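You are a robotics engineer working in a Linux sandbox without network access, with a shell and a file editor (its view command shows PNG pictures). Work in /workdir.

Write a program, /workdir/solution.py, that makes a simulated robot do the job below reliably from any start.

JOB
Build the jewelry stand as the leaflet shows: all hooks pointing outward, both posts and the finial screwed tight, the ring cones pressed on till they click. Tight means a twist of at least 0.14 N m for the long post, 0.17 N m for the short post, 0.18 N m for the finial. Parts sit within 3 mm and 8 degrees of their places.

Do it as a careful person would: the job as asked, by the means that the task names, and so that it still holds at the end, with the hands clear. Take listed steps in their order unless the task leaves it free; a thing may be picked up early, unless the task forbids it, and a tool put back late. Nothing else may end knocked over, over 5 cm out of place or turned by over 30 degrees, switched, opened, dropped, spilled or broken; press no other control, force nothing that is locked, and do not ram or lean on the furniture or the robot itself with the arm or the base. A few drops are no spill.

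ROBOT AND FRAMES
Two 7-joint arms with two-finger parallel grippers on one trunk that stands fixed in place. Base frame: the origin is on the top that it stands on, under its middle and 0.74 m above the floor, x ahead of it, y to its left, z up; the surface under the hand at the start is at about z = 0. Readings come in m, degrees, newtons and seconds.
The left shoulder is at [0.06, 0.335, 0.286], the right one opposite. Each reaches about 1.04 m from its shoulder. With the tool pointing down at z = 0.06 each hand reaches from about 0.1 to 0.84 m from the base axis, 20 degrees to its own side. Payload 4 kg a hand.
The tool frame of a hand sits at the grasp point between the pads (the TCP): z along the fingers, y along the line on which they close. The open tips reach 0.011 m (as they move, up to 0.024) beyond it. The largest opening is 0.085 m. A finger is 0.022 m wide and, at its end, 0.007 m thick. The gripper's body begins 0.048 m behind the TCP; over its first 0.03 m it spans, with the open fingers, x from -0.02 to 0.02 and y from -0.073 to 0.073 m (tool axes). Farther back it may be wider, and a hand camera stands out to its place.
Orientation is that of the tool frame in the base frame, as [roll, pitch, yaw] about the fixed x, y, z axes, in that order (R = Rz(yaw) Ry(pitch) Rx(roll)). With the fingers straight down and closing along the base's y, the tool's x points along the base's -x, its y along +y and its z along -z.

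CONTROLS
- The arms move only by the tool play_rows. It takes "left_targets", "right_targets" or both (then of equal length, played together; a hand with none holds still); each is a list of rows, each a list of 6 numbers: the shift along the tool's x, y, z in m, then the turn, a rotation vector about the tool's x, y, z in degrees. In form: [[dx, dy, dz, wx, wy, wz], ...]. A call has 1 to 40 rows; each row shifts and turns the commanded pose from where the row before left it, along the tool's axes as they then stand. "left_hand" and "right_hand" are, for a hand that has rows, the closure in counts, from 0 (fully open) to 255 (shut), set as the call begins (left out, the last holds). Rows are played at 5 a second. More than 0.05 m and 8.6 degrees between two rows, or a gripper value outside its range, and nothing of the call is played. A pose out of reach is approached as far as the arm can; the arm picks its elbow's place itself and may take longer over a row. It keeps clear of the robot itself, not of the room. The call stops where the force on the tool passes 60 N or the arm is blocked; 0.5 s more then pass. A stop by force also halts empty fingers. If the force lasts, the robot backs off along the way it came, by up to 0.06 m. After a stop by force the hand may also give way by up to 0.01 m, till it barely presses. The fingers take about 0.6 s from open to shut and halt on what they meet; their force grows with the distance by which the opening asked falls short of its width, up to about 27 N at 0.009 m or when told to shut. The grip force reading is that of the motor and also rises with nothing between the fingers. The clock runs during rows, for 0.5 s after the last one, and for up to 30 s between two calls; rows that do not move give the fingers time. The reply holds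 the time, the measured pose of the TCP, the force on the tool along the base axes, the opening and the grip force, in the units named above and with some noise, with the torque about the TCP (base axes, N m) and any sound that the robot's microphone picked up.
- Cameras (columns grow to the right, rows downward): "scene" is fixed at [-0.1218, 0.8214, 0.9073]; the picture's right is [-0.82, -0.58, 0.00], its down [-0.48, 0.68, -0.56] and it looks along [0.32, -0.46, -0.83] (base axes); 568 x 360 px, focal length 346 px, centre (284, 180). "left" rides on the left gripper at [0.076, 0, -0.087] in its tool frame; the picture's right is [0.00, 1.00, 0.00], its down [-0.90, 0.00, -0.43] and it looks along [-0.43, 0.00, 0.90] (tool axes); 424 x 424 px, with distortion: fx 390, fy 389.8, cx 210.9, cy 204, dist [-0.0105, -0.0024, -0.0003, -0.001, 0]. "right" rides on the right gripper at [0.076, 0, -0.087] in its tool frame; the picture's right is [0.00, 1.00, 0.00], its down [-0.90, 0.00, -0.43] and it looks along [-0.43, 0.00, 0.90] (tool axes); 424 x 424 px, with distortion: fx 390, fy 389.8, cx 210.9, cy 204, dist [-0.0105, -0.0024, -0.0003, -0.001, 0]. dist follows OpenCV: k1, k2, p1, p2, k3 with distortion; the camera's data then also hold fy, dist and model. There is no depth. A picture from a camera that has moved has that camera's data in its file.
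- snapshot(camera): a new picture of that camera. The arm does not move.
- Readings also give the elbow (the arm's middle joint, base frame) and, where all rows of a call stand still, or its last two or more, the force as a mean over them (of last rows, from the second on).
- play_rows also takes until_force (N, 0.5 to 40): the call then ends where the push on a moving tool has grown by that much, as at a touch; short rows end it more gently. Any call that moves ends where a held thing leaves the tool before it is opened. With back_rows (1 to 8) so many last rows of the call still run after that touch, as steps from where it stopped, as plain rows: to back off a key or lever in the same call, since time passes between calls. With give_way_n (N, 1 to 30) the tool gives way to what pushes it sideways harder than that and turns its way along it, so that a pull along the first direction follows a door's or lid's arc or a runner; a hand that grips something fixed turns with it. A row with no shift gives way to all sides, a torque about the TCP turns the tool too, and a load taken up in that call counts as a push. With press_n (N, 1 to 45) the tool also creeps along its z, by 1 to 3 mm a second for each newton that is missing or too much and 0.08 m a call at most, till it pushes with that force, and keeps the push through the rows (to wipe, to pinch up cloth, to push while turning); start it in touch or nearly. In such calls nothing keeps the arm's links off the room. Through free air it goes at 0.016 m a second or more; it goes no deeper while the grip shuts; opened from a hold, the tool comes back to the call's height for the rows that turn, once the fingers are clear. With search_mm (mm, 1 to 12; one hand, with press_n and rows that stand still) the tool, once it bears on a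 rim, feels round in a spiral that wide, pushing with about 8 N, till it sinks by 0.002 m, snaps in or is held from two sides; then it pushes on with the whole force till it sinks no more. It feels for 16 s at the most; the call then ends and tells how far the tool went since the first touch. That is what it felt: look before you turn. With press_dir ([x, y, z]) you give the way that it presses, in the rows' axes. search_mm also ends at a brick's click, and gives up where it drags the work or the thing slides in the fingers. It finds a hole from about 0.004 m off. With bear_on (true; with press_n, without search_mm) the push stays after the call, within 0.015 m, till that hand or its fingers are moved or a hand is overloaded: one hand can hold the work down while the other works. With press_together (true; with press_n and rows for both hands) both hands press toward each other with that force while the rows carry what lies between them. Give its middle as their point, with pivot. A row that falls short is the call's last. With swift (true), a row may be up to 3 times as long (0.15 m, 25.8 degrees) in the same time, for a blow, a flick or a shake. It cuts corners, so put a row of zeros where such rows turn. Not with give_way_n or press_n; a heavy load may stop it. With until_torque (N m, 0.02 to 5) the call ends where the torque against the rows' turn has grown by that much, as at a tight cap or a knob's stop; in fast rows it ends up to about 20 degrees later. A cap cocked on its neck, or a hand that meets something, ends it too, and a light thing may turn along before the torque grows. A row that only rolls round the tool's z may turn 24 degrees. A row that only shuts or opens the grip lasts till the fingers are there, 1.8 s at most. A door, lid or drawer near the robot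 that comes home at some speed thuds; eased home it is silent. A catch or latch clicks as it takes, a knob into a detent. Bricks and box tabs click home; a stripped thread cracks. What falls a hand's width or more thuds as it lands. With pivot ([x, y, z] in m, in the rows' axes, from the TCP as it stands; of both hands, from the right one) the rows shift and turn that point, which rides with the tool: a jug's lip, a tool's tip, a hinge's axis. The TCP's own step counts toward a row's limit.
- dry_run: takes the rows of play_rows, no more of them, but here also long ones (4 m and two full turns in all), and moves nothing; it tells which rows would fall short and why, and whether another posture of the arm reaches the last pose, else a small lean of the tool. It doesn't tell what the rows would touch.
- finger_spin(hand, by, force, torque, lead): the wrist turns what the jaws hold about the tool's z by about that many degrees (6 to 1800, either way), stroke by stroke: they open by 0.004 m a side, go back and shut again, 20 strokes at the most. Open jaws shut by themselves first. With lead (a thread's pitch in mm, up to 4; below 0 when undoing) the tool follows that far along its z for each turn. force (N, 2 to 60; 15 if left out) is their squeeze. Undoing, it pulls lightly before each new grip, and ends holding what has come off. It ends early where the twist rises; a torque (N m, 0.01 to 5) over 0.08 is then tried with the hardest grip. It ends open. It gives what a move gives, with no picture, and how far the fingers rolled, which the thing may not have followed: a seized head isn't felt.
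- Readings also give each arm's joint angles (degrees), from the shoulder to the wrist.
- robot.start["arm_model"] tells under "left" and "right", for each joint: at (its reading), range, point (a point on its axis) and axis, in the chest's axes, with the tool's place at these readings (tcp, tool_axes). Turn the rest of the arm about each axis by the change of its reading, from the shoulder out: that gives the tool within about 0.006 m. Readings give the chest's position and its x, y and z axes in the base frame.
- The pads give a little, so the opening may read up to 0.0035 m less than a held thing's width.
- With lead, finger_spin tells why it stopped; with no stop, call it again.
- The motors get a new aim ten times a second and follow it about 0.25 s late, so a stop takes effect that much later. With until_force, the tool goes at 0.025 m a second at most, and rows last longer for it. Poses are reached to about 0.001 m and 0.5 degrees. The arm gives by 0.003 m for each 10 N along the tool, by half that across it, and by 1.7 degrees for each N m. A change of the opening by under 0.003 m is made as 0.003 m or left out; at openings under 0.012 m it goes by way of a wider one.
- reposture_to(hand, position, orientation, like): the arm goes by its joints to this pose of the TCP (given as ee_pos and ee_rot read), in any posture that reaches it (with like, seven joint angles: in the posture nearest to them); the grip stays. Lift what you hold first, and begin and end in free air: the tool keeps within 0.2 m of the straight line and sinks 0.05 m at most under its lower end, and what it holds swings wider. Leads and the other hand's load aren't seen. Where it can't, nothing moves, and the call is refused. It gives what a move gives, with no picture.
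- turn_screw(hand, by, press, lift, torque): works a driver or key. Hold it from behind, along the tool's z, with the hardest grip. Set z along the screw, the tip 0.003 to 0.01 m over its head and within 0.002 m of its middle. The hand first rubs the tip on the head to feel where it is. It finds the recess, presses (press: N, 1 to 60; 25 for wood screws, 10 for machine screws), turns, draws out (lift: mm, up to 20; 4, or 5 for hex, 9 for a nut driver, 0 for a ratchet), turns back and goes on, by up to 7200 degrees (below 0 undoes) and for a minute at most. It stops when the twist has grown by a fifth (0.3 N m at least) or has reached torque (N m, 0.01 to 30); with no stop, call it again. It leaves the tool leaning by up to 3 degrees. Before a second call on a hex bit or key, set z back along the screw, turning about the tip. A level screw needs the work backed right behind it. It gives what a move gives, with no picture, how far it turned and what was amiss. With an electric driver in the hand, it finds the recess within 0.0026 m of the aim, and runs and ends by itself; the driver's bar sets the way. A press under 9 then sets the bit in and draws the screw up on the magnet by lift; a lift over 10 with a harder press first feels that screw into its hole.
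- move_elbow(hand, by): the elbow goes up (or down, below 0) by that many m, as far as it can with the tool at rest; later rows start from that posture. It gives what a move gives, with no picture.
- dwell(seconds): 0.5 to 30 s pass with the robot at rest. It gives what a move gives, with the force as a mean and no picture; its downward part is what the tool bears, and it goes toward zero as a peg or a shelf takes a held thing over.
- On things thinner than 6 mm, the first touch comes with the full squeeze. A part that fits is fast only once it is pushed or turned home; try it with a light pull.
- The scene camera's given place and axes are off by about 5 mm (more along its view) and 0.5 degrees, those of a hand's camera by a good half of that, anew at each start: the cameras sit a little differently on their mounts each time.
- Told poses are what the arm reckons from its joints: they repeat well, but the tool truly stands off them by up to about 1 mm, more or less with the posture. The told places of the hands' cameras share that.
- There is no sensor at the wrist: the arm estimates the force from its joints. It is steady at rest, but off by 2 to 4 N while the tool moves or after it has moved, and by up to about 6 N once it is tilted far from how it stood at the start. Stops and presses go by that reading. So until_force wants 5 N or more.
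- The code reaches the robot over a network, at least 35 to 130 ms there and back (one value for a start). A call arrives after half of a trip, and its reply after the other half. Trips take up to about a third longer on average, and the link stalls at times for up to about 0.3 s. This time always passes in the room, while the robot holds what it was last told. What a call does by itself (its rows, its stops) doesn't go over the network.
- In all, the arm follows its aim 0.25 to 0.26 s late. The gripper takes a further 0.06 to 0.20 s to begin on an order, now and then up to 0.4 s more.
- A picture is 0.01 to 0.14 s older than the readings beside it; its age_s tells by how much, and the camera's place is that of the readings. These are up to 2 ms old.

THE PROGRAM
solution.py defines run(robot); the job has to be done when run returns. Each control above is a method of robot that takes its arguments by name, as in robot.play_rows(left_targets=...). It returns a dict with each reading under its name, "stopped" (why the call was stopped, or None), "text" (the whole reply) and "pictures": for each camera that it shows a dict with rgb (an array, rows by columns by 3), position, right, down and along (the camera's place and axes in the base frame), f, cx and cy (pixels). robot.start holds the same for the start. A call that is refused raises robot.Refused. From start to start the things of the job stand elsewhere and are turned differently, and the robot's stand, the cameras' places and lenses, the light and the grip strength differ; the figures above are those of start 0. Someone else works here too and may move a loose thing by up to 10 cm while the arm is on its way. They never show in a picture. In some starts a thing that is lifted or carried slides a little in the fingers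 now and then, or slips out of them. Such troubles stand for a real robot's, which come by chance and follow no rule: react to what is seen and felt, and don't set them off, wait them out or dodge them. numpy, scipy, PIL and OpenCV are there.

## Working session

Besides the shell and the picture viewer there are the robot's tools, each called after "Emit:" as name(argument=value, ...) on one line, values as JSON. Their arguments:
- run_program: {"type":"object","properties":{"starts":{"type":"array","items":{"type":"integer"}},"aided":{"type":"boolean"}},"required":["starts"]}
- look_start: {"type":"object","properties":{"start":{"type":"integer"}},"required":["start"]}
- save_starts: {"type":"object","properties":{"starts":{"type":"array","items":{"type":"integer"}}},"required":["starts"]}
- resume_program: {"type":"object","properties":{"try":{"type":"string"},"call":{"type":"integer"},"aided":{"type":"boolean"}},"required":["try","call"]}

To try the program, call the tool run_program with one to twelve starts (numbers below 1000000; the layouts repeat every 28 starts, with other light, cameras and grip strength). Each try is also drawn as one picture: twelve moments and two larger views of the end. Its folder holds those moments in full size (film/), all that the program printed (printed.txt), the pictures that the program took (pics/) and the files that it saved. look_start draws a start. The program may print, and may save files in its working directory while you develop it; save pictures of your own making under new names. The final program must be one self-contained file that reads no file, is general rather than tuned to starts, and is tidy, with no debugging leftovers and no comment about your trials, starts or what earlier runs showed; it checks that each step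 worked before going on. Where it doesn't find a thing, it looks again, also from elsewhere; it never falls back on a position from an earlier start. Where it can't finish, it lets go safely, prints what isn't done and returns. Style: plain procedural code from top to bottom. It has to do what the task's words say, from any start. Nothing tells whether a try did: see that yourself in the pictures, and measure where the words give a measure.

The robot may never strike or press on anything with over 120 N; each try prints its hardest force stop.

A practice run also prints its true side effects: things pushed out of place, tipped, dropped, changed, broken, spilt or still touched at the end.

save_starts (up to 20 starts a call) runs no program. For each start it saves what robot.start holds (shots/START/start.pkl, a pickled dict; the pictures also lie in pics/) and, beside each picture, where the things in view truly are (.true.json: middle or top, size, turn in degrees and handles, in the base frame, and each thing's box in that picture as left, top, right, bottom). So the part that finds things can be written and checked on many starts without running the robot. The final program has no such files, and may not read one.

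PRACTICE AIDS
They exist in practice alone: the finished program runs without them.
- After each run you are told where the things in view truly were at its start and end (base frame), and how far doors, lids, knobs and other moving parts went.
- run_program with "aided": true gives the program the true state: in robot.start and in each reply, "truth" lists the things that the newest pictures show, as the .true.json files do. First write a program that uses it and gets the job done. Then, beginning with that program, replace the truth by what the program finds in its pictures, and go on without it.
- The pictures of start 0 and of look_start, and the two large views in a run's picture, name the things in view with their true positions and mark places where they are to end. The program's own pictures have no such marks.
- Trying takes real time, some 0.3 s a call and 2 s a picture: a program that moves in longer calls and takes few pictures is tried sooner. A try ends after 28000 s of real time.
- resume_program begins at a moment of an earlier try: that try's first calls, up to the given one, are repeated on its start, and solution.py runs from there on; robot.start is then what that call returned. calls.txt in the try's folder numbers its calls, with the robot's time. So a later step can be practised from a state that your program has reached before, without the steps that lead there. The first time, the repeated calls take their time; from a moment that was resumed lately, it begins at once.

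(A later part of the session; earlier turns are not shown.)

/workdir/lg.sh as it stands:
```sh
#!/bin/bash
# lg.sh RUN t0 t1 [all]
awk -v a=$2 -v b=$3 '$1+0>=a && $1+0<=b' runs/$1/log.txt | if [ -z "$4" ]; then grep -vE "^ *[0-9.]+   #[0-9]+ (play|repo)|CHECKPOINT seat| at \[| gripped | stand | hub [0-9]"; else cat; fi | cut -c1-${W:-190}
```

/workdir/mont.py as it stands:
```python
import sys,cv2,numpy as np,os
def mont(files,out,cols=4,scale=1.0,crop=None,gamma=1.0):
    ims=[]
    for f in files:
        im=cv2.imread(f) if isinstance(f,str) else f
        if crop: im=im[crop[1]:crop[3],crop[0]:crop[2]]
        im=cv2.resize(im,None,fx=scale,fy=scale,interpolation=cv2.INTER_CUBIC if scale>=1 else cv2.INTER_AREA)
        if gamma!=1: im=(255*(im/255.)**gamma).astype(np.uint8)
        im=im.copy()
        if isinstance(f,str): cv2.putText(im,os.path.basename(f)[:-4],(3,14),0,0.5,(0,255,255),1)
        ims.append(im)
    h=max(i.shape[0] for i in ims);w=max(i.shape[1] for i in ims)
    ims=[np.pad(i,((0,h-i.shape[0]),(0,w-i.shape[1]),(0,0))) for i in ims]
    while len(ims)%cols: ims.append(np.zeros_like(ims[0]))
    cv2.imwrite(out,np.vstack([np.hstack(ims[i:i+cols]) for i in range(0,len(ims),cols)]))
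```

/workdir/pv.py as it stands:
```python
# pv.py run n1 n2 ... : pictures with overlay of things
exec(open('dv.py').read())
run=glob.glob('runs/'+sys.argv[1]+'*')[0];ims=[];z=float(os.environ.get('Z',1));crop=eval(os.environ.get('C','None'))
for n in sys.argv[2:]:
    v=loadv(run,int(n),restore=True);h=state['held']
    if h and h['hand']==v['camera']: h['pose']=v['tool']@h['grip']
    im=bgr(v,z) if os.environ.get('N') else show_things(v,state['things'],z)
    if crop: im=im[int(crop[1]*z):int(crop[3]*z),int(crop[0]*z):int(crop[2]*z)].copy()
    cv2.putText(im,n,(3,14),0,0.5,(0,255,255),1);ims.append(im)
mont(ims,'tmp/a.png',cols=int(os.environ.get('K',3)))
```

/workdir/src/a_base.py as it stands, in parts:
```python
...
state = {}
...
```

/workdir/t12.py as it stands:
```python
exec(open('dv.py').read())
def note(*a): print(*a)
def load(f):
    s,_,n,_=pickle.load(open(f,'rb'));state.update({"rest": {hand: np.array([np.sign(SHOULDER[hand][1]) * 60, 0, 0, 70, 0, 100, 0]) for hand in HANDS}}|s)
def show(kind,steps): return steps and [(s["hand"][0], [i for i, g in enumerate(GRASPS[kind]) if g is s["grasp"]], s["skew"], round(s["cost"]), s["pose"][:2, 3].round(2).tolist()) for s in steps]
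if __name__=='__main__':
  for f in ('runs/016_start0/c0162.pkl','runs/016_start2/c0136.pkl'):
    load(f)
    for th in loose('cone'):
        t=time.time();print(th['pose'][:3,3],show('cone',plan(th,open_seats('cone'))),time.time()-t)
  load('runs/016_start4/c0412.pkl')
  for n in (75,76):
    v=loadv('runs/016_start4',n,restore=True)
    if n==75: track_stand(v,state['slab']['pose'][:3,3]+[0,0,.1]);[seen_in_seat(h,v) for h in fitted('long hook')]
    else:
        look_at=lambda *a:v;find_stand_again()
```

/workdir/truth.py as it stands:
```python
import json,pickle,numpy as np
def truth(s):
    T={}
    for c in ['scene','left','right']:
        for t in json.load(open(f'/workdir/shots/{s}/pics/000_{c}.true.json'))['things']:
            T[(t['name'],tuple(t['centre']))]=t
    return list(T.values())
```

View /workdir/tmp/a.png

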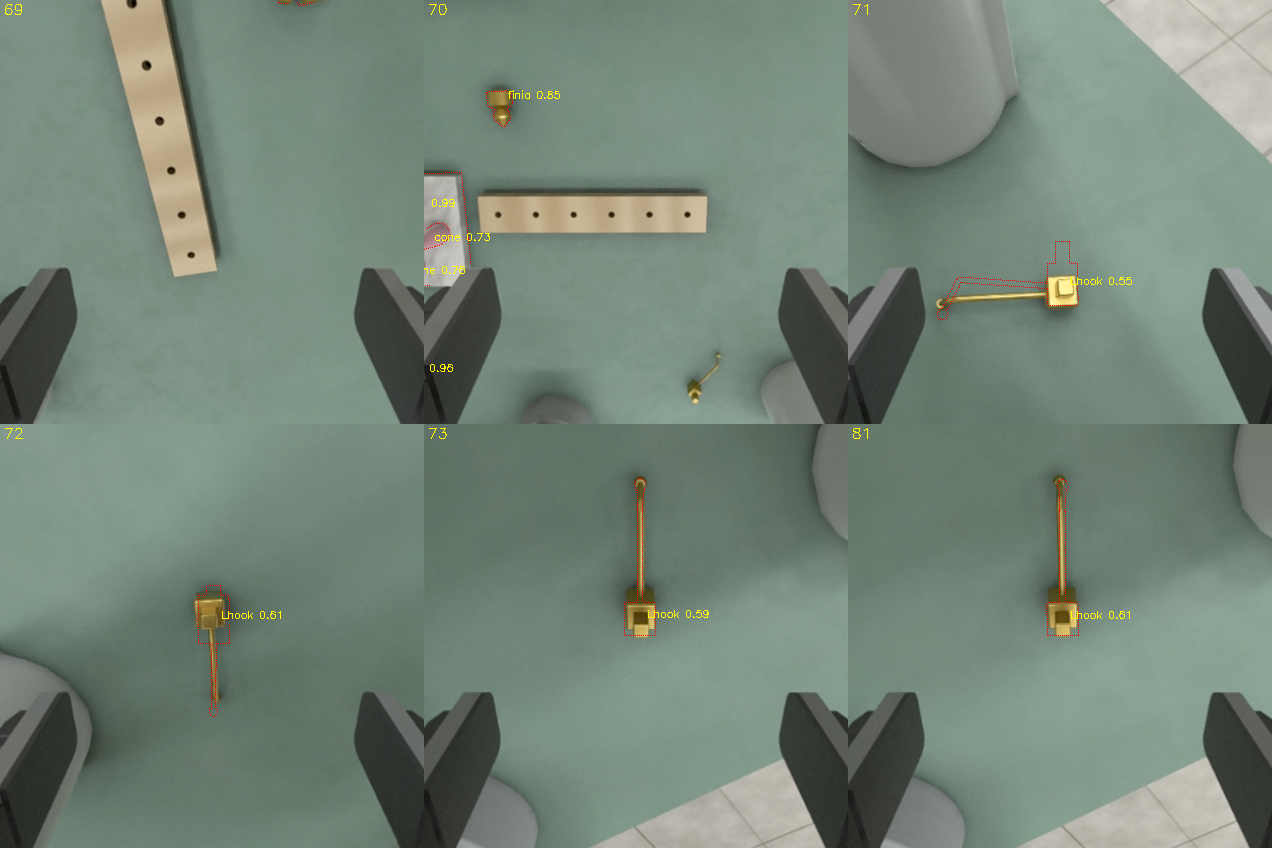

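```bash
cd /workdir && ./lg.sh 021_start0 1072 1720 | grep -v CHECKP | cut -c1-170
```

```text
 1072.0 TROUBLE there was no way to fit a long hook
 1072.0 PLAN short post [('l', [19], 0, 24, [0.49, 0.41]), ('l', [19], 0, 5, [0.44, -0.16]), ('r', [11], 0, 2, [0.44, -0.16]), ('r', [11], 0, 1, [0.29, 0.25])]
 1081.4   #455 picture 82 left
 1081.4 spot short post 0.8762 0.9013 [0.4902 0.4149 0.0127]
 1097.6   #462 picture 83 left
 1097.6 grip short post 0.8276 0.6339 loosely 0.9828 [ 0.0017 -0.     -0.0035] [0.0576 1.3432 0.0653]
 1097.6 SLID
 1105.4 PLAN short post [('l', [11], 0, 2, [0.44, -0.16]), ('l', [11], 0, 3, [0.29, 0.25])]
 1118.0   #470 picture 84 left
 1118.0 spot short post 0.9514 1.0 [ 0.4415 -0.1606  0.    ]
 1129.8   #476 picture 85 left
 1129.8 grip short post 0.7417 0.4196 loosely 0.9583 [ 0.0015 -0.     -0.0029] [-0.2238 -2.0694 -0.0132]
 1129.8 SLID
 1129.8 TROUBLE the short post sits badly in the fingers
 1133.3   #478 picture 86 left
 1133.3 grip short post 1.0 0.5486 loosely 1.0 [ 0.0001 -0.     -0.0001] [-0.004  -0.0802  0.0041]
 1141.3 PLAN short post [('l', [10], 0, 1, [0.52, 0.04]), ('l', [10], 0, 3, [0.29, 0.25])]
 1143.7   #485 picture 87 left
 1143.7 spot short post 0.8912 1.0 [0.5194 0.0404 0.    ]
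 1154.3   #491 picture 88 left
 1154.3 grip short post 0.7586 0.4014 loosely 0.9828 [ 0.0016  0.     -0.003 ] [ 0.0174 -1.8731  0.0027]
 1154.3 SLID
 1154.3 TROUBLE the short post sits badly in the fingers
 1157.7   #493 picture 89 left
 1157.7 grip short post 0.9871 0.529 loosely 0.987 [ 0. -0. -0.] [ 0.0363 -0.0273 -0.003 ]
 1166.1 PLAN short post [('l', [11], 0, 1, [0.52, 0.04]), ('l', [11], 0, 3, [0.29, 0.25])]
 1168.6   #500 picture 90 left
 1168.6 spot short post 0.898 1.0 [0.5198 0.0399 0.    ]
 1179.2   #506 picture 91 left
 1179.2 grip short post 0.8739 0.4118 loosely 0.9913 [ 0.0014  0.     -0.0028] [-0.0574 -1.8334 -0.0111]
 1179.2 SLID
 1198.4   #513 picture 92 left
 1198.4 grip short post 0.7596 0.3586 loosely 1.0 [ 0.0005 -0.0001  0.0022] [-0.2543 -2.4117 -0.0233]
 1198.4 SLID
 1213.4   #520 picture 93 left
 1213.4 grip short post 0.6286 0.3903 loosely 0.9123 [-0.0004  0.      0.0027] [-0.0648 -3.6892 -0.0071]
 1213.4 SLID
 1231.2 TROUBLE the short post does not go into its seat
 1234.0   #528 picture 94 left
 1234.0 grip short post 0.4371 0.6929 loosely 0.9533 [0.001  0.0001 0.0012] [ 0.314  -4.0696  0.0781]
 1242.1 PLAN short post [('l', [11], 0, 0, [0.5, 0.08]), ('l', [11], 0, 3, [0.29, 0.25])]
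 1246.2   #536 picture 95 left
 1246.2 spot short post 0.8435 1.0 [0.4998 0.0811 0.    ]
 1256.6   #542 picture 96 left
 1256.6 grip short post 0.8018 0.3868 loosely 0.9813 [ 0.0015 -0.     -0.0028] [-0.2074 -1.725  -0.0124]
 1256.6 SLID
 1256.6 TROUBLE the short post sits badly in the fingers
 1260.3   #545 picture 97 left
 1260.3 grip short post 0.9784 0.476 loosely 0.971 [-0.0008 -0.      0.0007] [ 0.0918  1.7992 -0.0049]
 1268.2 PLAN short post [('l', [11], 0, 0, [0.46, 0.32]), ('l', [11], 0, 3, [0.29, 0.25])]
 1270.5   #552 picture 98 left
 1270.5 spot short post 0.8767 1.0 [0.4597 0.32   0.0001]
 1281.0   #559 picture 99 left
 1281.0 grip short post 0.8987 0.5524 loosely 0.9161 [ 0.001  -0.     -0.0026] [-0.1456 -1.8061 -0.0147]
 1353.0   #564 finger l {'by': 1100, 'torque': 0.1, 'lead': 1.25} [0.285, 0.2514, 0.158] F [0.1, 0.3, -1.7] w 0.0382  ['fingers rolled: 870.0', 'strokes: 6']
 1415.2   #565 finger l {'by': 1100, 'torque': 0.1, 'lead': 1.25} [0.2852, 0.2516, 0.1561] F [0.0, 0.2, -1.0] w 0.0382  ['fingers rolled: 553.0', 'strokes: 6', 'stopped: 
 1426.5   #566 finger l {'by': 60, 'torque': 0.27} [0.2854, 0.2514, 0.1561] F [0.6, -0.1, -0.8] w 0.0382  ['fingers rolled: 2.0', 'strokes: 2', 'stopped: the twist at the
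 1426.5 TWIST 0.27
 1429.5   #569 picture 100 left
 1429.5 sits short post 0.5316 0.5232 stuck 0.7531 [ 0.0005 -0.0002  0.0066] 1.6325
 1431.7   #571 picture 101 left
 1431.7 sits short post 0.6634 0.4832 stuck 0.8235 [-0.      0.0001  0.0039] 0.9926
 1431.7 PLAN four-way hub [('l', [6], 0, 2, [0.47, 0.63]), ('l', [6], 0, 7, [0.29, 0.25])]
 1435.5   #573 picture 102 left
 1447.6   #580 picture 103 left
 1469.0   #589 picture 104 left
 1469.0 PLAN short hook [('l', [1], 0, 9, [0.34, 0.6]), ('l', [1], 0, 147, [0.33, 0.25])]
 1473.9   #591 picture 105 left
 1473.9 spot short hook 0.5025 1.0 [0.3347 0.6028 0.0069]
 1490.5   #597 picture 106 left
 1490.5 grip short hook 0.4737 0.4589 loosely 0.4787 [-0.0006  0.      0.0001] [-0.0334 -0.8878 -0.0206]
 1501.3   #604 picture 107 left
 1501.3 sits short hook 0.4333 0.6294 stuck 0.396 [-0.0004 -0.0001  0.0036] 2.3616
 1501.3 PLAN short hook [('l', [6], 0, 15, [0.58, 0.51]), ('l', [6], 0, 2, [0.44, -0.17]), ('l', [0], 0, 6, [0.44, -0.17]), ('l', [0], 0, 96, [0.29, 0.21])]
 1514.2   #607 picture 108 left
 1514.2 spot short hook 0.7033 1.0 [0.5789 0.5107 0.0069]
 1527.6   #614 DROP reposture_to ['left_ee_pos: [0.6103, 0.2475, 0.2311]', 'left_gripper_width: 0.0853', 'right_ee_pos: [0.4094, -0.3295, 0.5094]', 'right_gripper_width: 
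 1527.6 TROUBLE the short hook slipped out of the fingers
 1527.6 PLAN short hook [('l', [10], 0, 108, [0.25, 0.47]), ('l', [10], 0, 4, [0.44, -0.07]), ('l', [0], 0, 7, [0.44, -0.07]), ('l', [0], 0, 96, [0.29, 0.21])]
 1531.3   #616 picture 109 left
 1531.3 spot short hook 0.5161 1.0 [0.2477 0.469  0.0069]
 1544.4   #623 picture 110 left
 1544.4 grip short hook 0.1716 0.5776 loosely 0.4299 [-0.0022 -0.     -0.0002] [ 0.2821 16.6343 -0.399 ]
 1544.4 SLID
 1559.1 PLAN short hook [('l', [0], 0, 7, [0.44, -0.07]), ('l', [0], 0, 96, [0.29, 0.21])]
 1572.2   #632 picture 111 left
 1572.2 spot short hook 0.7594 1.0 [ 0.4406 -0.0616  0.007 ]
 1588.4   #639 picture 112 left
 1588.4 grip short hook 0.0 0.6054 loosely 0.0 [ 0. -0.  0.] [-0.  0. -0.]
 1588.4 DOUBTFUL
 1599.1   #646 picture 113 left
 1599.1 sits short hook 0.5029 0.7812 stuck 0.4521 [0.0002 0.0005 0.0007] 1.4955
 1599.1 PLAN short hook [('l', [14], 0, 127, [0.23, 0.74]), ('l', [14], 0, 25, [0.53, -0.0]), ('l', [0], 0, 3, [0.53, -0.0]), ('l', [0], 0, 100, [0.25, 0.25])]
 1604.6   #648 picture 114 left
 1604.6 spot short hook 0.5991 1.0 [0.2261 0.7391 0.0069]
 1619.6   #655 picture 115 left
 1619.6 grip short hook 0.3184 0.8072 loosely 0.3532 [-0.004   0.     -0.0032] [ -0.0184 -13.1123   0.021 ]
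 1619.6 DOUBTFUL
 1627.4 PLAN short hook [('l', [0], 0, 3, [0.53, -0.0]), ('l', [0], 0, 100, [0.25, 0.25])]
 1635.5   #663 picture 116 left
 1635.5 spot short hook 0.7814 1.0 [ 0.5279 -0.0047  0.007 ]
 1653.0   #671 picture 117 left
 1653.0 grip short hook 0.0696 0.6054 loosely 0.0696 [0.0001 0.     0.0002] [-0.02   -0.1573  0.017 ]
 1653.0 DOUBTFUL
 1663.6   #678 picture 118 left
 1663.6 sits short hook 0.5906 0.7773 stuck 0.593 [-0.0004 -0.0005 -0.0002] 1.605
 1669.4   #681 picture 119 left
 1669.4 TROUBLE there was no way to fit a short hook
 1673.3   #684 picture 120 left
 1673.3 TROUBLE there was no way to fit a short hook
 1673.3 TROUBLE there was no way to fit a short hook
 1673.3 TROUBLE there was no way to fit a short hook
 1680.7   #687 picture 121 left
 1680.7 TROUBLE there was no way to fit a short hook
 1683.5   #689 picture 122 left
 1683.5 TROUBLE there was no way to fit a short hook
 1683.5 TROUBLE there was no way to fit a short hook
 1683.5 TROUBLE there was no way to fit a short hook
 1686.2   #691 picture 123 left
 1686.2 TROUBLE there was no way to fit a short hook
 1686.2 PLAN finial [('l', [14], 0, 22, [0.46, 0.04]), ('l', [14], 0, 1, [0.14, 0.14]), ('r', [10], 0, 3, [0.14, 0.14]), ('r', [10], 0, 83, [0.29, 0.25])]
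 1696.0   #694 picture 124 left
 1696.0 spot finial 0.9589 1.0 [0.4559 0.0421 0.0134]
 1705.5   REFUSED reposture_to [ 0.201 -0.121  0.092] [ 65.  30.   0. 119. -44.  16.  12.] from [ 67.  31.   0. 128. -88. -48.  28.] reposture_to was refused: it found no
 1716.1   #704 picture 125 left
 1716.1 grip finial 0.3179 0.726 loosely 0.3179 [-0.0006 -0.0001  0.0003] [-0.056   0.9352  0.0371]
 1716.1 DOUBTFUL
```

```bash
cd /workdir && Z=1.6 C="(80,130,345,424)" python pv.py 021_start0 84 85 86 100 101 82; grep -E "grip long post|grip short post|grip finial|sits .*post|sits finial" runs/021_start[234]/log.txt | cut -c1-170
```

```text
runs/021_start2/log.txt:  558.2 grip long post 0.5263 0.6129 loosely 0.6178 [ 0.0017 -0.     -0.0032] [-0.1233 -1.3499 -0.0092]
runs/021_start2/log.txt:  699.5 sits long post 0.5597 1.0 stuck 0.5443 [ 0.0001 -0.0001  0.0035] 3.2132
runs/021_start3/log.txt:  483.2 grip long post 0.6121 0.5631 loosely 0.6296 [ 0.0013 -0.0003 -0.0017] [ 0.3629 -1.1091 -0.0396]
runs/021_start3/log.txt:  618.8 sits long post 0.4932 1.0 stuck 0.5101 [0.0001 0.0001 0.0035] 1.7618
runs/021_start4/log.txt:  489.8 grip long post 0.5587 0.5869 loosely 0.5674 [ 0.0019 -0.0001 -0.0007] [ 0.1433 -1.431  -0.0264]
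runs/021_start4/log.txt:  626.8 sits long post 0.5533 1.0 stuck 0.5333 [ 0.0003 -0.0007  0.0052] 1.9859
runs/021_start4/log.txt: 1103.0 grip short post 0.1823 0.5936 loosely 0.2343 [ 0.0061 -0.0002  0.0021] [-0.2737  1.5966  0.3107]
runs/021_start4/log.txt: 1129.3 grip short post 0.561 0.4409 loosely 0.959 [ 0.0017 -0.     -0.0033] [ 0.1341 -1.9798  0.0017]
runs/021_start4/log.txt: 1133.5 grip short post 0.9934 0.5374 loosely 0.9934 [ 0.     -0.0001 -0.    ] [ 0.0608 -0.1399 -0.0179]
runs/021_start4/log.txt: 1155.4 grip short post 0.8667 0.4301 loosely 0.9658 [ 0.0016 -0.0001 -0.003 ] [-0.1468 -1.9048 -0.0087]
runs/021_start4/log.txt: 1299.7 sits short post 0.7674 0.305 stuck 0.6809 [0.0001 0.0002 0.0034] 2.4618
runs/021_start4/log.txt: 1525.4 grip finial 0.8298 0.6438 loosely 0.8542 [-0.0001  0.0001  0.0003] [-0.001  -1.044   0.0091]
runs/021_start4/log.txt: 1552.5 grip finial 0.9324 0.4596 loosely 0.9324 [0.0001 0.0001 0.0001] [ 0.0229  0.7382 -0.0007]
runs/021_start4/log.txt: 1790.0 sits finial 0.8333 0.3333 stuck 0.8 [ 0.0002 -0.0002  0.0029] 1.6466
```

View /workdir/tmp/a.png

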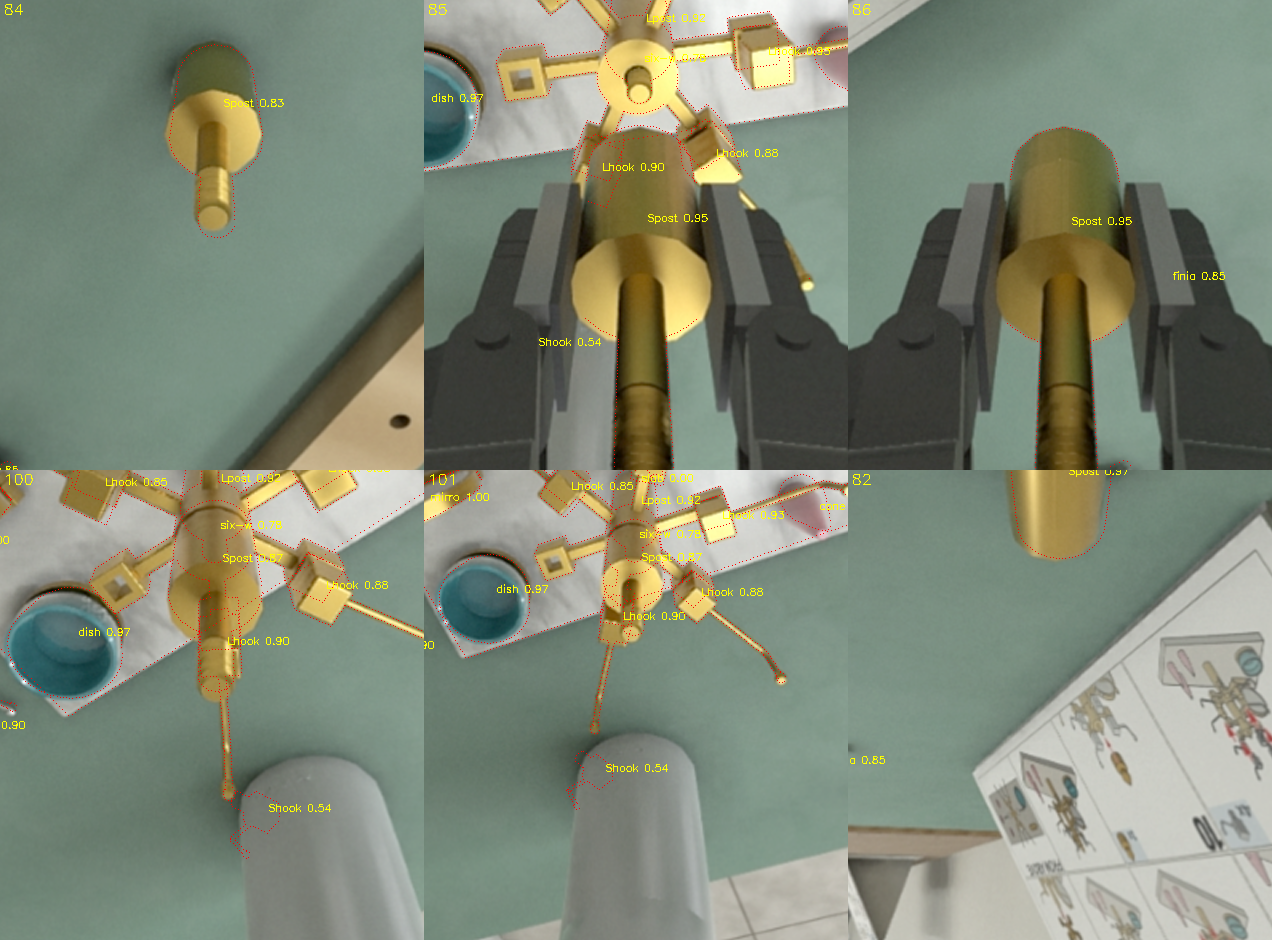

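```bash
cd /workdir && N=1 Z=1.5 K=4 C="(105,110,319,324)" python pv.py 021_start0 105 106 107 109 110 111 112 113 114 115 117 118; cat src/c_pictures.py dv.py
```

```text
# ---------------------------------------------------------------- pictures

def ramp(values, low, high):
    return np.clip((values - low) / (high - low), 0, 1).astype(np.float32)


def disc(radius):
    return cv2.getStructuringElement(cv2.MORPH_ELLIPSE, (2 * int(radius) + 1,) * 2)


def tidy(mask, radius):
    """A mask without its specks and thin streaks."""
    return cv2.morphologyEx(mask.astype(np.uint8), cv2.MORPH_OPEN, disc(max(1, radius)))


def table_tint(camera, tint, light):
    """The table's tint and brightness in this camera: those of the greenest large area seen lately."""
    smooth = cv2.blur(tint, (9, 9))
    green = -smooth.sum(2) / 2
    level = np.percentile(green[(light > 25) & (np.abs(smooth[..., 0] - smooth[..., 1]) < 0.2)], 92)
    chosen = (np.abs(green - level) < 0.04) & (np.abs(smooth[..., 0] - smooth[..., 1]) < 0.2)
    if (level > 0.11 and chosen.mean() > 0.15) or camera not in state["table tint"]:
        middle = np.median(smooth[chosen], 0) if level > 0.11 else np.array([-0.2, -0.17])
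        chosen = np.linalg.norm(smooth - middle, axis=2) < 0.06
        state["table tint"][camera] = (np.median(smooth[chosen], 0), np.median(light[chosen])) if chosen.any() else (middle, 100)
    return state["table tint"][camera]


def told_eye(picture):
    return make_pose(picture["position"], Rotation.from_matrix(np.array([picture["right"], picture["down"], picture["along"]]).T).as_matrix())


def make_view(camera, picture, width=None):
    """A straightened picture with its camera and, for each colour of the job, every pixel's share of it."""
    lens = np.array([[picture["f"], 0, picture["cx"]], [0, picture.get("fy", picture["f"]), picture["cy"]], [0, 0, 1]])
    rgb = cv2.undistort(np.array(picture["rgb"], np.uint8), lens, np.array(picture.get("dist", np.zeros(5)))).astype(np.float32)
    soft = cv2.GaussianBlur(rgb, (0, 0), 0.7) + 3
    tint = np.log(soft[..., [0, 2]] / soft[..., 1:2])
    middle, level = table_tint(camera, tint, soft[..., 1])
    red, blue, light = tint[..., 0] - middle[0], tint[..., 1] - middle[1], soft[..., 1] / level
    view = {"camera": camera, "rgb": rgb, "lens": lens, "told": told_eye(picture), "width": width, "light": light,
            "table": ramp(np.hypot(red, blue), 0.14, 0.07),
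            "brass": ramp(blue, -0.1, -0.4) * ramp(-blue - 0.8 * red, -0.06, 0.08),
            "wood": ramp(red, 0.22, 0.32) * ramp(blue, 0.0, -0.08) * ramp(-blue - 0.8 * red, 0.08, -0.04),
            "pink": ramp(red, 0.24, 0.4) * ramp(blue, -0.05, 0.05),
            "teal": ramp(red, -0.06, -0.22),
            "marble": ramp(red, 0.04, 0.14) * ramp(blue, -0.16, -0.04) * ramp(red, 0.42, 0.32),
            "finger": ramp(red, 0.04, 0.16) * ramp(blue, -0.3, -0.1) * ramp(light, 1.7, 1.3)}
    size = 0.001 * lens[0, 0] / view["told"][2, 3]
    pale = tidy(sum(view[colour] for colour in ("table", "wood", "brass", "pink", "teal")) < 0.5, 2 * size)
    view["pale"] = tidy(cv2.morphologyEx(tidy(pale, 6 * size), cv2.MORPH_CLOSE, disc(7 * size)), 22 * size)
    view["pale"] = cv2.dilate(view["pale"], disc(11 * size)) & pale | view["pale"]
    others = view["pale"] | tidy(view["wood"] > 0.5, 3 * size) | tidy(view["pink"] + view["teal"] > 0.5, 2 * size)
    view["silver"] = ramp(np.hypot(np.maximum(red, 0), blue), 0.06, 0.17) * (1 - cv2.dilate(others, disc(3)))
    aim_view(view)
    return view


def aim_view(view):
    """Sets a view's camera from the calibration and marks the pixels that the fingers leave free."""
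    camera = view["camera"]
    view["eye"] = view["told"] @ state["mount error"].get(camera, np.eye(4))
    view["free"] = np.ones(view["rgb"].shape[:2], np.uint8)
    if view["width"] is not None:
        view["tool"] = view["told"] @ inverse(state["mount"][camera])
        fingers = silhouette(view, placed(pads(view["width"]) + finger_links(view["width"]), view["tool"]))
        view["free"] = 1 - cv2.dilate(fingers, disc(3 if camera in state["mount error"] else 20))
    view["slab"] = silhouette(view, placed(SHAPE["slab"], state["slab"]["pose"]) if state["slab"] else [])
    view["metal"] = np.maximum(view["brass"], view["silver"] * (1 - cv2.dilate(view["slab"], disc(4))))


def project(view, points):
    local = (points - view["eye"][:3, 3]) @ view["eye"][:3, :3]
    return local[:, :2] / np.maximum(local[:, 2:], 0.01) * np.diag(view["lens"])[:2] + view["lens"][:2, 2]


def back_project(view, pixels, height):
    """Where the rays through some pixels meet a level plane."""
    pixels = np.atleast_2d(pixels)
    rays = np.c_[(pixels - view["lens"][:2, 2]) / np.diag(view["lens"])[:2], np.ones(len(pixels))] @ view["eye"][:3, :3].T
    return view["eye"][:3, 3] + rays * (height - view["eye"][2, 3]) / np.minimum(rays[:, 2:], -0.01)


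def paint(outlines, size):
    mask = np.zeros(size, np.uint8)
    for outline in outlines:
        cv2.fillConvexPoly(mask, cv2.convexHull(np.round(outline.clip(-9000, 9000) * 16).astype(np.int32)), 1, shift=4)
    return mask


def silhouette(view, solids):
    return paint([project(view, solid) for solid in solids], view["free"].shape)


def pick_pixels(image, pixels):
    """The values of an image at whole pixels, and zero outside it."""
    column, row = np.round(pixels).astype(int).T
    inside = (column >= 0) & (column < image.shape[1]) & (row >= 0) & (row < image.shape[0])
    return np.where(inside, image[row.clip(0, image.shape[0] - 1), column.clip(0, image.shape[1] - 1)], 0)


def sample(image, pixels):
    return cv2.remap(image, pixels.astype(np.float32), None, cv2.INTER_LINEAR, borderMode=cv2.BORDER_REPLICATE)


def contour(view, solids, free):
    """Points along the outline that some solids show in a view, with their pixels, outward normals and the share in sight."""
    flats, points, normals = [project(view, solid) for solid in solids], [], []
    for solid, flat in zip(solids, flats):
        first = cv2.convexHull(flat.astype(np.float32), returnPoints=False).ravel()
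        second = np.roll(first, -1)
        sides = flat[second] - flat[first]
        lengths = np.linalg.norm(sides, axis=1) + 1e-9
        ends = np.r_[0, np.cumsum(lengths)]
        along = np.linspace(0, ends[-1], int(np.clip(ends[-1] / 2, 4, 400)) + 2)[1:-1]
        side = np.searchsorted(ends, along) - 1
        part = ((along - ends[side]) / lengths[side])[:, None]
        points.append(solid[first[side]] * (1 - part) + solid[second[side]] * part)
        normals.append(sides[side, ::-1] * [1, -1] / lengths[side, None])
    points, normals = np.vstack(points), np.vstack(normals)
    pixels = project(view, points)
    covered = paint([2 * flat + 0.5 for flat in flats], 2 * np.array(free.shape))
    outer = sum(pick_pixels(covered, 2 * (pixels + step * normals) + 0.5) for step in (1.2, 3)) == 0
    seen = outer & (pick_pixels(free, pixels + 3 * normals) > 0) & (pick_pixels(free, pixels - 2 * normals) > 0)
    return points[seen], pixels[seen], normals[seen], seen.sum() / max(1, outer.sum())


def find_edges(view, colour, pixels, normals, reach):
    """How far along each normal the colour ends, and whether it does end there."""
    steps = np.arange(-reach - 3, reach + 3.01, 0.5)
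    shares = sample(view[colour], pixels[:, None] + steps[:, None] * normals[:, None])
    sums = np.cumsum(np.c_[np.zeros(len(shares)), shares], 1)
    at = np.arange(6, len(steps) - 6)
    drop = (sums[:, at] - sums[:, at - 4] - sums[:, at + 5] + sums[:, at + 1]) / 4
    best = np.argmax(drop * (1 - 0.3 * (steps[at] / reach) ** 2), 1)
    rough, fine = steps[at][best], np.arange(-2.5, 2.51, 0.5)
    colours = sample(view["rgb"], pixels[:, None] + (rough[:, None] + fine)[..., None] * normals[:, None])
    change = colours[:, :3].mean(1) - colours[:, -3:].mean(1)
    slopes = np.maximum(np.einsum("nsc,nc->ns", colours[:, :-2] - colours[:, 2:], change), 0) ** 2 + 1e-9
    return rough + (slopes * fine[1:-1]).sum(1) / slopes.sum(1), drop.max(1) > 0.22


def fit(sights, pose, play, frame=None, reaches=(8, 5, 3, 2)):
    """Moves a pose until the outlines of its solids lie on the edges in the pictures.

    A sight is a view, a colour, solids and a mask of the usable pixels. The play tells how far the pose may be off, in
    millimetres along and degrees about the axes of the frame (by default level axes at the pose).
    Returns the pose, the share of the outline in sight that matches, and the share that is in sight."""
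    frame = shift(*pose[:3, 3]) if frame is None else frame
    play = np.r_[np.array(play[:3]) / 1000, np.radians(play[3:])]
    local, twist = inverse(frame) @ pose, np.zeros(6)
    for reach in (*reaches, 0):
        pose = frame @ twist_pose(twist) @ local
        centre = frame[:3, 3] + frame[:3, :3] @ twist[:3]
        slopes, misses, total, shown = [np.zeros((0, 6))], [np.zeros(0)], 0, []
        for view, colour, solids, free in sights:
            points, pixels, normals, share = contour(view, placed(solids, pose), free)
            total += len(points)
            shown.append(share)
            if len(points):
                miss, found = find_edges(view, colour, pixels, normals, reach or 2)
                points, pixels, normals = points[found], pixels[found], normals[found]
                pull = np.array([((project(view, points + 1e-5 * axis) - pixels) * normals).sum(1) for axis in np.eye(3)]).T / 1e-5
                slopes.append(np.c_[pull @ frame[:3, :3], np.cross(points - centre, pull) @ frame[:3, :3]] * play)
                misses.append(miss[found])
        slopes, misses, step = np.vstack(slopes), np.concatenate(misses), np.zeros(6)
        if not reach:
            return pose, (np.abs(misses) < 1.3).sum() / max(total, 8), max(shown)
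        for _ in range(4):
            weights = 1 / (1 + ((misses - slopes @ step) / max(0.5, reach / 4)) ** 2)
            step = np.linalg.solve(slopes.T @ (slopes * weights[:, None]) + 2 * np.eye(6), slopes.T @ (weights * misses) - 2 * twist / play)
        twist = twist + step * play
import pickle,glob,time,sys,json,os
for f in sorted(glob.glob('/workdir/src/[a-z]_*.py')): exec(compile(open(f).read(),f,'exec'))
from mont import mont
from truth import truth
np.set_printoptions(precision=4,suppress=True,linewidth=170)
def rpose(g,h): return make_pose(g[h+'_ee_pos'],Rotation.from_euler('xyz',g[h+'_ee_rot'],degrees=True).as_matrix())
def fresh():
    state.clear();state.update({'slab':None,'held':None,'table tint':{},'mount':{},'mount error':{}})
def told(p): return make_pose(p['position'],Rotation.from_matrix(np.array([p['right'],p['down'],p['along']]).T).as_matrix())
def old(path):
    r=pickle.load(open(path,'rb'));h=list(r['pictures'])[0];p=r['pictures'][h];g=r['reading']
    state['mount'].setdefault(h,inverse(rpose(g,h))@told(p))
    v=make_view(h,p,g[h+'_gripper_width']);v['truth']=r.get('truth');return v
def bgr(v,z=1,g=.7): return cv2.resize((255*(v['rgb'][...,::-1]/255)**g).astype(np.uint8),None,fx=z,fy=z,interpolation=cv2.INTER_CUBIC)
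def draw(im,v,solids,z=1,col=(0,0,255),free=None):
    for p in ((contour(v,solids,v['free'] if free is None else free)[1]+.5)*z-.5).round().astype(int): cv2.circle(im,tuple(map(int,p)),0,col,1)
def classes(v):
    im=np.zeros(v['rgb'].shape,np.float32)
    for k,c in dict(table=(0,70,0),brass=(0,200,255),wood=(30,70,150),pink=(255,0,255),teal=(255,200,0),metal=(120,0,0),pale=(120,120,120)).items(): im+=v[k][...,None]*c
    return (im*(0.4+0.6*v['free'][...,None])).clip(0,255).astype(np.uint8)
fresh()
NAMES={'marble slab':'slab','earring dish':'dish','two-sided mirror':'mirror','ring cone':'cone'}
def loadv(run,n,cal=None,restore=False):
    d=pickle.load(open(f'{run}/v{n:03d}.pkl','rb'))
    if restore: state.update(d['state']);state['slab']=next((t for t in state['things'] if t['kind']=='slab'),None)
    v=make_view(d['hand'],d['picture'],d['width']);v['truth']=d['truth'];v['n']=n;return v
def alltruth(run):
    T={}
    for f in sorted(glob.glob(run+'/v*.pkl')):
        for t in (pickle.load(open(f,'rb'))['truth'] or {'things':[]}): T[(t['name'],tuple(t['centre']))]=t
    return list(T.values())
def show_things(v,things,z=1):
    im=bgr(v,z)
    for t in things:
        draw(im,v,placed(SHAPE[t['kind']],t['pose']),z)
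        p=(project(v,middle_of(t)[None])[0]*z).astype(int)
        if abs(p).max()<5000: cv2.putText(im,t['kind'].replace('long ','L').replace('short ','S')[:5]+' %.2f'%t.get('match',0),(int(p[0])+8,int(p[1])),0,0.35,(0,255,255),1)
    cv2.putText(im,str(v.get('n')),(3,14),0,0.5,(0,255,255),1)
    return im
```

View /workdir/tmp/a.png

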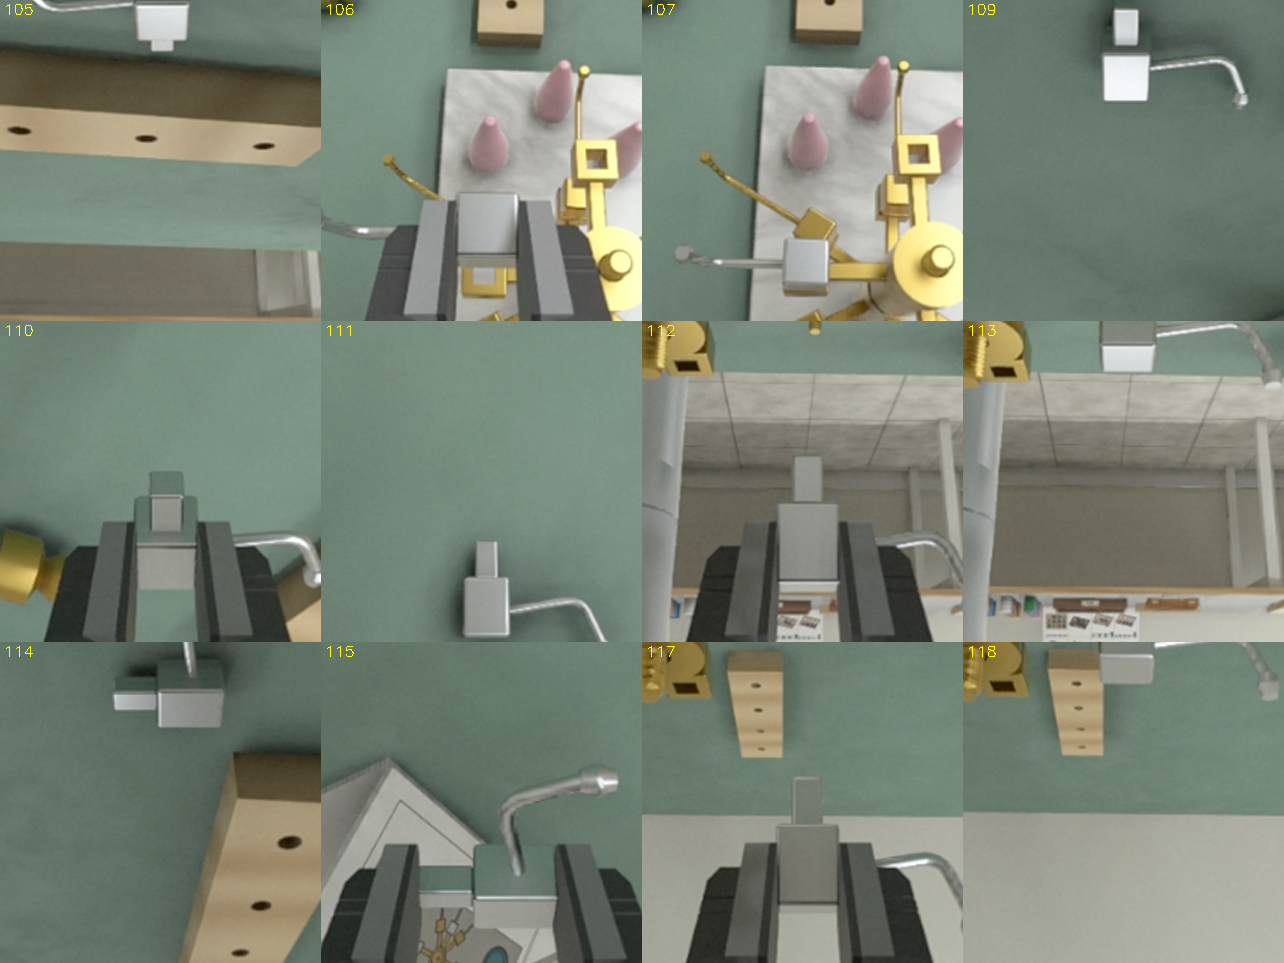

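```bash
cd /workdir && ./lg.sh 021_start2 325 440 | grep -v CHECKP | cut -c1-170; echo ...; ./lg.sh 021_start2 730 1035 | grep -E "PLAN|TROUB|sits|TURN|pict" | tail -22 | cut -c1-170; cat > t13.py <<'EOF'
exec(open('t12.py').read().split("if __name__")[0])
def last(run): return sorted(glob.glob(f'runs/{run}/c*.pkl'))[-1]
def dump():
    for t in state['things']:
        print(t['kind'],t['pose'][:3,3].round(3),'fit' if t['fitted'] else '', round(t.get('match',0),2), round(t.get('trust',0),2), 'z',t['pose'][:3,2].round(2),'x',t['pose'][:3,0].round(2))
if __name__=='__main__':
    load(last(sys.argv[1]) if len(sys.argv)<3 else f'runs/{sys.argv[1]}/c{int(sys.argv[2]):04d}.pkl');dump()
EOF
python t13.py 021_start2 | grep -E "hook|hub"
```

```text
  326.2   #164 picture 38 left
  326.2 grip cone 0.9099 0.4458 loosely 1.0 [ 0.0007  0.     -0.0014] [ 0.5634 -1.3584  0.0154]
  342.0 pressed [ 0.0001 -0.0002  0.0009]
  344.8   #175 picture 39 left
  344.8 sits cone 0.9123 1.0 stuck 0.8947 [ 0.0001 -0.0007  0.0018] 0.4875
  350.6   #177 picture 40 left
  350.6 TROUBLE there was no way to fit a cone
  353.3   #179 picture 41 left
  353.3 spot long hook 0.7933 1.0 [ 0.1893 -0.3719  0.007 ]
  361.0 TROUBLE there was no way to fit a cone
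  367.1   #186 picture 42 left
  367.1 grip long hook 0.6857 0.7576 loosely 0.9186 [-0.0038 -0.0002  0.0037] [ 0.0206 -1.0741  0.0054]
  367.1 SLID
  374.6 PLAN cone [('r', [14], 15, 822, [0.14, -0.32]), ('r', [14], 0, 3, [0.42, -0.04]), ('l', [11], 0, 5, [0.42, -0.04]), ('l', [11], 0, 95, [0.29, -0.27])]
  382.0   REFUSED reposture_to [ 0.193 -0.486  0.375] [ 78. -26.   0. 143.  36. 115. -35.] from [ 15. -14.   4. 108.  18. 107.  -0.] reposture_to was refused: it found no
  382.0   REFUSED reposture_to [ 0.141 -0.436  0.377] [ 46. -20.   2. 125.  27. 111. -17.] from [ 15. -14.   4. 108.  18. 107.  -0.] reposture_to was refused: it found no
  383.7   REFUSED reposture_to [ 0.141 -0.436  0.377] [ 46. -20.   2. 125.  27. 111. -17.] from [ 30. -17.   3. 116.  23. 109.  -9.] reposture_to was refused: it found no
  384.9   REFUSED reposture_to [ 0.141 -0.436  0.377] [ 46. -20.   2. 125.  27. 111. -17.] from [ 36. -19.   2. 121.  25. 110. -12.] reposture_to was refused: it found no
  384.9 travel reposture_to was refused: it found no way there; nothing moved
  403.2   #200 picture 43 right
  403.2 spot cone 1.0 0.7989 [ 0.138  -0.3182  0.0148]
  409.0 PLAN cone [('l', [6], 0, 113, [0.14, -0.32]), ('l', [6], 0, 4, [0.44, 0.27]), ('r', [14], 0, 84, [0.44, 0.27]), ('r', [14], 0, 3, [0.42, -0.04]), ('l', [11], 0, 5
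  431.9   #213 picture 44 left
  431.9 spot cone 0.9902 1.0 [ 0.139  -0.3173  0.0145]
...
  897.7   #377 picture 69 right
  905.5 PLAN long hook [('r', [2], 0, 22, [0.57, -0.58]), ('r', [2], 0, 89, [0.31, -0.17])]
  914.5   #385 picture 70 right
  930.9   #392 picture 71 right
  941.7   #399 picture 72 right
  941.7 sits long hook 0.626 0.4767 stuck 0.6423 [0.0004 0.0005 0.0005] 1.2591
  941.7 PLAN long hook [('r', [7], 0, 3, [0.45, -0.17]), ('r', [7], 0, 43, [0.57, -0.38]), ('r', [2], 0, 39, [0.57, -0.38]), ('r', [2], 0, 146, [0.25, -0.16])]
  947.0   #402 picture 73 right
  963.9   #409 picture 74 right
  971.9 PLAN long hook [('r', [2], 0, 39, [0.57, -0.38]), ('r', [2], 0, 146, [0.25, -0.16])]
  982.0   #417 picture 75 right
  999.2   #425 picture 76 right
 1010.0   #432 picture 77 right
 1010.0 sits long hook 0.8724 0.7809 stuck 0.8643 [-0.0002 -0.0005  0.0007] 2.46
 1018.4   #436 picture 78 left
 1018.4 TROUBLE there was no way to fit a long hook
 1022.4   #438 picture 79 left
 1022.4 TROUBLE there was no way to fit a long hook
 1022.4 TROUBLE the six-way hub cannot be reached
 1028.8   #440 picture 80 left
 1028.8 TROUBLE there was no way to fit a long hook
 1028.8 TROUBLE the six-way hub cannot be reached
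long hook [ 0.324 -0.136  0.101] fit 0.89 0.3 z [ 0. -0.  1.] x [ 0.96  0.29 -0.  ]
long hook [ 0.248 -0.159  0.101] fit 0.93 0.3 z [ 0. -0.  1.] x [-0.96 -0.29  0.  ]
four-way hub [0.5   0.172 0.   ]  0.81 1.18 z [-0.  0.  1.] x [ 0.25  0.97 -0.  ]
six-way hub [ 0.286 -0.147  0.088] fit 0.75 0.3 z [ 0. -0.  1.] x [0.23 0.97 0.  ]
long hook [ 0.315 -0.175  0.101] fit 0.91 0.3 z [ 0. -0.  1.] x [ 0.73 -0.68 -0.  ]
short hook [0.359 0.201 0.007]  0.71 1.22 z [0.6 0.8 0. ] x [-0.8  0.6  0. ]
short hook [0.227 0.119 0.012]  0.6 0.97 z [0.14 0.51 0.85] x [ 0.22  0.82 -0.53]
short hook [0.057 0.139 0.007]  0.85 1.04 z [ 0.88 -0.47 -0.  ] x [ 0.47  0.88 -0.  ]
short hook [0.144 0.294 0.007]  0.67 0.94 z [ 0.99 -0.16  0.  ] x [0.16 0.99 0.  ]
long hook [ 0.295 -0.109  0.101] fit 0.9 0.3 z [ 0. -0.  1.] x [0.23 0.97 0.  ]
long hook [0.525 0.312 0.007]  0.83 1.42 z [-0.08  1.    0.  ] x [-1.   -0.08 -0.  ]
long hook [ 0.277 -0.186  0.101] fit 0.91 0.3 z [ 0. -0.  1.] x [-0.23 -0.97 -0.  ]
short hook [0.296 0.176 0.012]  0.52 0.88 z [0.05 0.53 0.85] x [ 0.07  0.84 -0.53]
```

```bash
cd /workdir && ./lg.sh 021_start3 640 668 all | uniq -f1 | head -24 | cut -c1-170; ./lg.sh 021_start4 930 1075 | grep -v CHECKP | cut -c1-150;  python t13.py 021_start4 | grep -E "short hook"
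```

```text
  640.7   #270 play_r l {'uforce': 8} [0.3559, 0.0698, 0.1677] F [-0.6, 0.5, -0.7] w 0.0248  
  646.9   #271 play_r l {'uforce': 7} [0.3558, 0.0688, 0.1263] F [-1.0, 0.4, 0.0] w 0.024  ['stopped in row 26 (left hand): FORCE; ']
  646.9 at [ 0.0003 -0.0002  0.0004]
  648.1   #272 play_r l {'hand': 150} [0.3559, 0.0687, 0.1264] F [-0.8, 0.4, 2.4] w 0.0348  
  649.9   #273 play_r l  [0.3559, 0.0696, 0.1866] F [0.3, 0.7, 0.4] w 0.0348  
  651.4   #274 play_r l {'hand': 0} [0.3559, 0.0696, 0.1861] F [0.1, 0.8, 0.5] w 0.0852  
  651.4   #275 picture 54 left
  651.4 hub 0.8248 0.8928 [0.0001 0.0003 0.    ] -7.7749
  651.4 stand 0.7629 0.8502 [ 0.  0. -0.] -0.0294
  651.4 hub 0.8239 0.8682 [-0. -0.  0.] 0.0311
  651.4 sits six-way hub 0.8303 0.8699 stuck 0.8306 [0.0001 0.     0.0003] 0.3707
  651.4 CHECKPOINT long hook 275
  651.4 PLAN long hook [('l', [41], 0, 4, [0.34, -0.22]), ('l', [41], 0, 69, [0.4, 0.07])]
  655.2   #276 repost l  [0.3456, -0.219, 0.1021] F [-0.4, 0.0, 2.0] w 0.0852 2.0 
  655.2   #277 picture 55 left
  655.2 spot long hook 0.9497 1.0 [ 0.3435 -0.2167  0.0119]
  658.1   #278 play_r l {'hand': 183} [0.3452, -0.2179, 0.0727] F [-0.4, -0.6, 2.1] w 0.0245  
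  660.3   #279 play_r l {'uforce': 10} [0.3463, -0.2196, 0.0427] F [-0.7, 0.4, 1.9] w 0.0245  
  661.6   #280 play_r l {'hand': 255} [0.3463, -0.2196, 0.0428] F [-0.4, 0.3, 1.9] w 0.0145  
  661.6 gripped 0.0145 0.014 [ 0.0016 -0.0002 -0.0003]
  663.4   #281 play_r l  [0.3448, -0.2192, 0.1029] F [-0.3, 0.3, 0.2] w 0.0145  
  663.4 CHECKPOINT long hook 281
  667.1   #282 repost l  [0.3899, 0.0667, 0.1913] F [-0.5, 0.0, -0.3] w 0.0139 0.0 
  667.1   #283 picture 56 left
  935.0   #372 DROP reposture_to ['left_ee_pos: [0.5724, 0.2858, 0.2561]', 'left_gripper_width: 0.0848', 'right_ee_pos: [0.4091, -0.33, 0.5091]', 'rig
  935.0 TROUBLE the long hook slipped out of the fingers
  936.4   #374 picture 69 left
  936.4 PLAN long hook [('l', [10], 0, 29, [0.39, 0.06]), ('l', [10], 0, 4, [0.45, -0.04]), ('l', [0], 0, 8, [0.45, -0.04]), ('l', [0], 0, 104, [0.32,
  940.1   #376 picture 70 left
  940.1 spot long hook 0.8282 1.0 [0.3862 0.0561 0.0072]
  952.4   #382 picture 71 left
  952.4 grip long hook 0.3172 0.6691 loosely 0.3538 [ 0.0015 -0.0001 -0.0035] [-0.0879 -8.9088 -0.1035]
  952.4 DOUBTFUL
  960.2 PLAN long hook [('l', [0], 0, 8, [0.45, -0.04]), ('l', [0], 0, 104, [0.32, 0.23])]
  970.0   #390 picture 72 left
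  970.0 spot long hook 0.9182 1.0 [ 0.4487 -0.0444  0.0071]
  985.9   #397 picture 73 left
  985.9 grip long hook 0.4638 0.6677 loosely 0.4513 [-0.0027 -0.0001  0.0034] [0.3072 0.4109 0.1287]
  996.9   #404 picture 74 left
  996.9 sits long hook 0.6 0.5037 stuck 0.5725 [-0.0001  0.0006  0.0002] 1.3193
  996.9 PLAN long hook [('r', [41], 0, 246, [0.35, -0.15]), ('r', [41], 0, 123, [0.33, 0.27])]
 1005.4   #407 picture 75 right
 1005.4 TROUBLE the long hook is not where it was
 1005.4 PLAN long hook [('r', [40], 0, 143, [0.35, -0.13]), ('r', [40], 0, 142, [0.33, 0.27])]
 1016.0   #409 picture 76 right
 1016.0 spot long hook 0.319 1.0 [ 0.3517 -0.1358  0.012 ]
 1016.0 TROUBLE the long hook does not look as expected
 1016.0 PLAN long hook [('r', [40], 0, 130, [0.35, -0.05]), ('r', [40], 0, 142, [0.33, 0.27])]
 1018.3   #411 picture 77 right
 1018.3 spot long hook 0.2988 1.0 [ 0.3519 -0.0443  0.012 ]
 1018.3 TROUBLE the long hook does not look as expected
 1018.3 PLAN long hook [('r', [40], 0, 128, [0.35, 0.05]), ('r', [40], 0, 142, [0.33, 0.27])]
 1021.0   #413 picture 78 right
 1021.0 spot long hook 0.358 1.0 [0.3512 0.0413 0.012 ]
 1021.0 TROUBLE the long hook does not look as expected
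 1021.0 PLAN long hook [('r', [32], 0, 10, [0.5, 0.25]), ('r', [32], 0, 50, [0.55, -0.14]), ('l', [21], 0, 31, [0.55, -0.14]), ('l', [21], 0, 110, [0.
 1026.0   #416 picture 79 right
 1026.0 spot long hook 0.8045 1.0 [0.4986 0.2507 0.0069]
 1039.0   #422 DROP reposture_to ['left_ee_pos: [0.2347, 0.6318, 0.5093]', 'left_gripper_width: 0.0853', 'right_ee_pos: [0.5163, 0.1437, 0.1015]', 'ri
 1039.0 TROUBLE the long hook slipped out of the fingers
 1042.9   #424 picture 80 right
 1042.9 PLAN long hook [('r', [21], 0, 31, [0.48, 0.13]), ('r', [21], 0, 138, [0.33, 0.27])]
 1052.3   #427 picture 81 right
 1052.3 spot long hook 0.9027 1.0 [0.4777 0.1246 0.0068]
 1068.8   #434 picture 82 right
 1068.8 grip long hook 0.634 0.6178 loosely 0.7268 [ 0.0013  0.     -0.0009] [-0.2177 -2.0468  0.318 ]
short hook [0.33  0.25  0.167] fit 0.83 0.3 z [ 0. -0.  1.] x [ 1. -0. -0.]
short hook [0.29  0.21  0.167] fit 0.81 0.3 z [ 0. -0.  1.] x [-0. -1. -0.]
short hook [0.25  0.25  0.167] fit 0.83 0.3 z [ 0. -0.  1.] x [-1.  0.  0.]
short hook [0.165 0.346 0.007]  0.78 1.3 z [-1.   -0.09  0.  ] x [ 0.09 -1.    0.  ]
```

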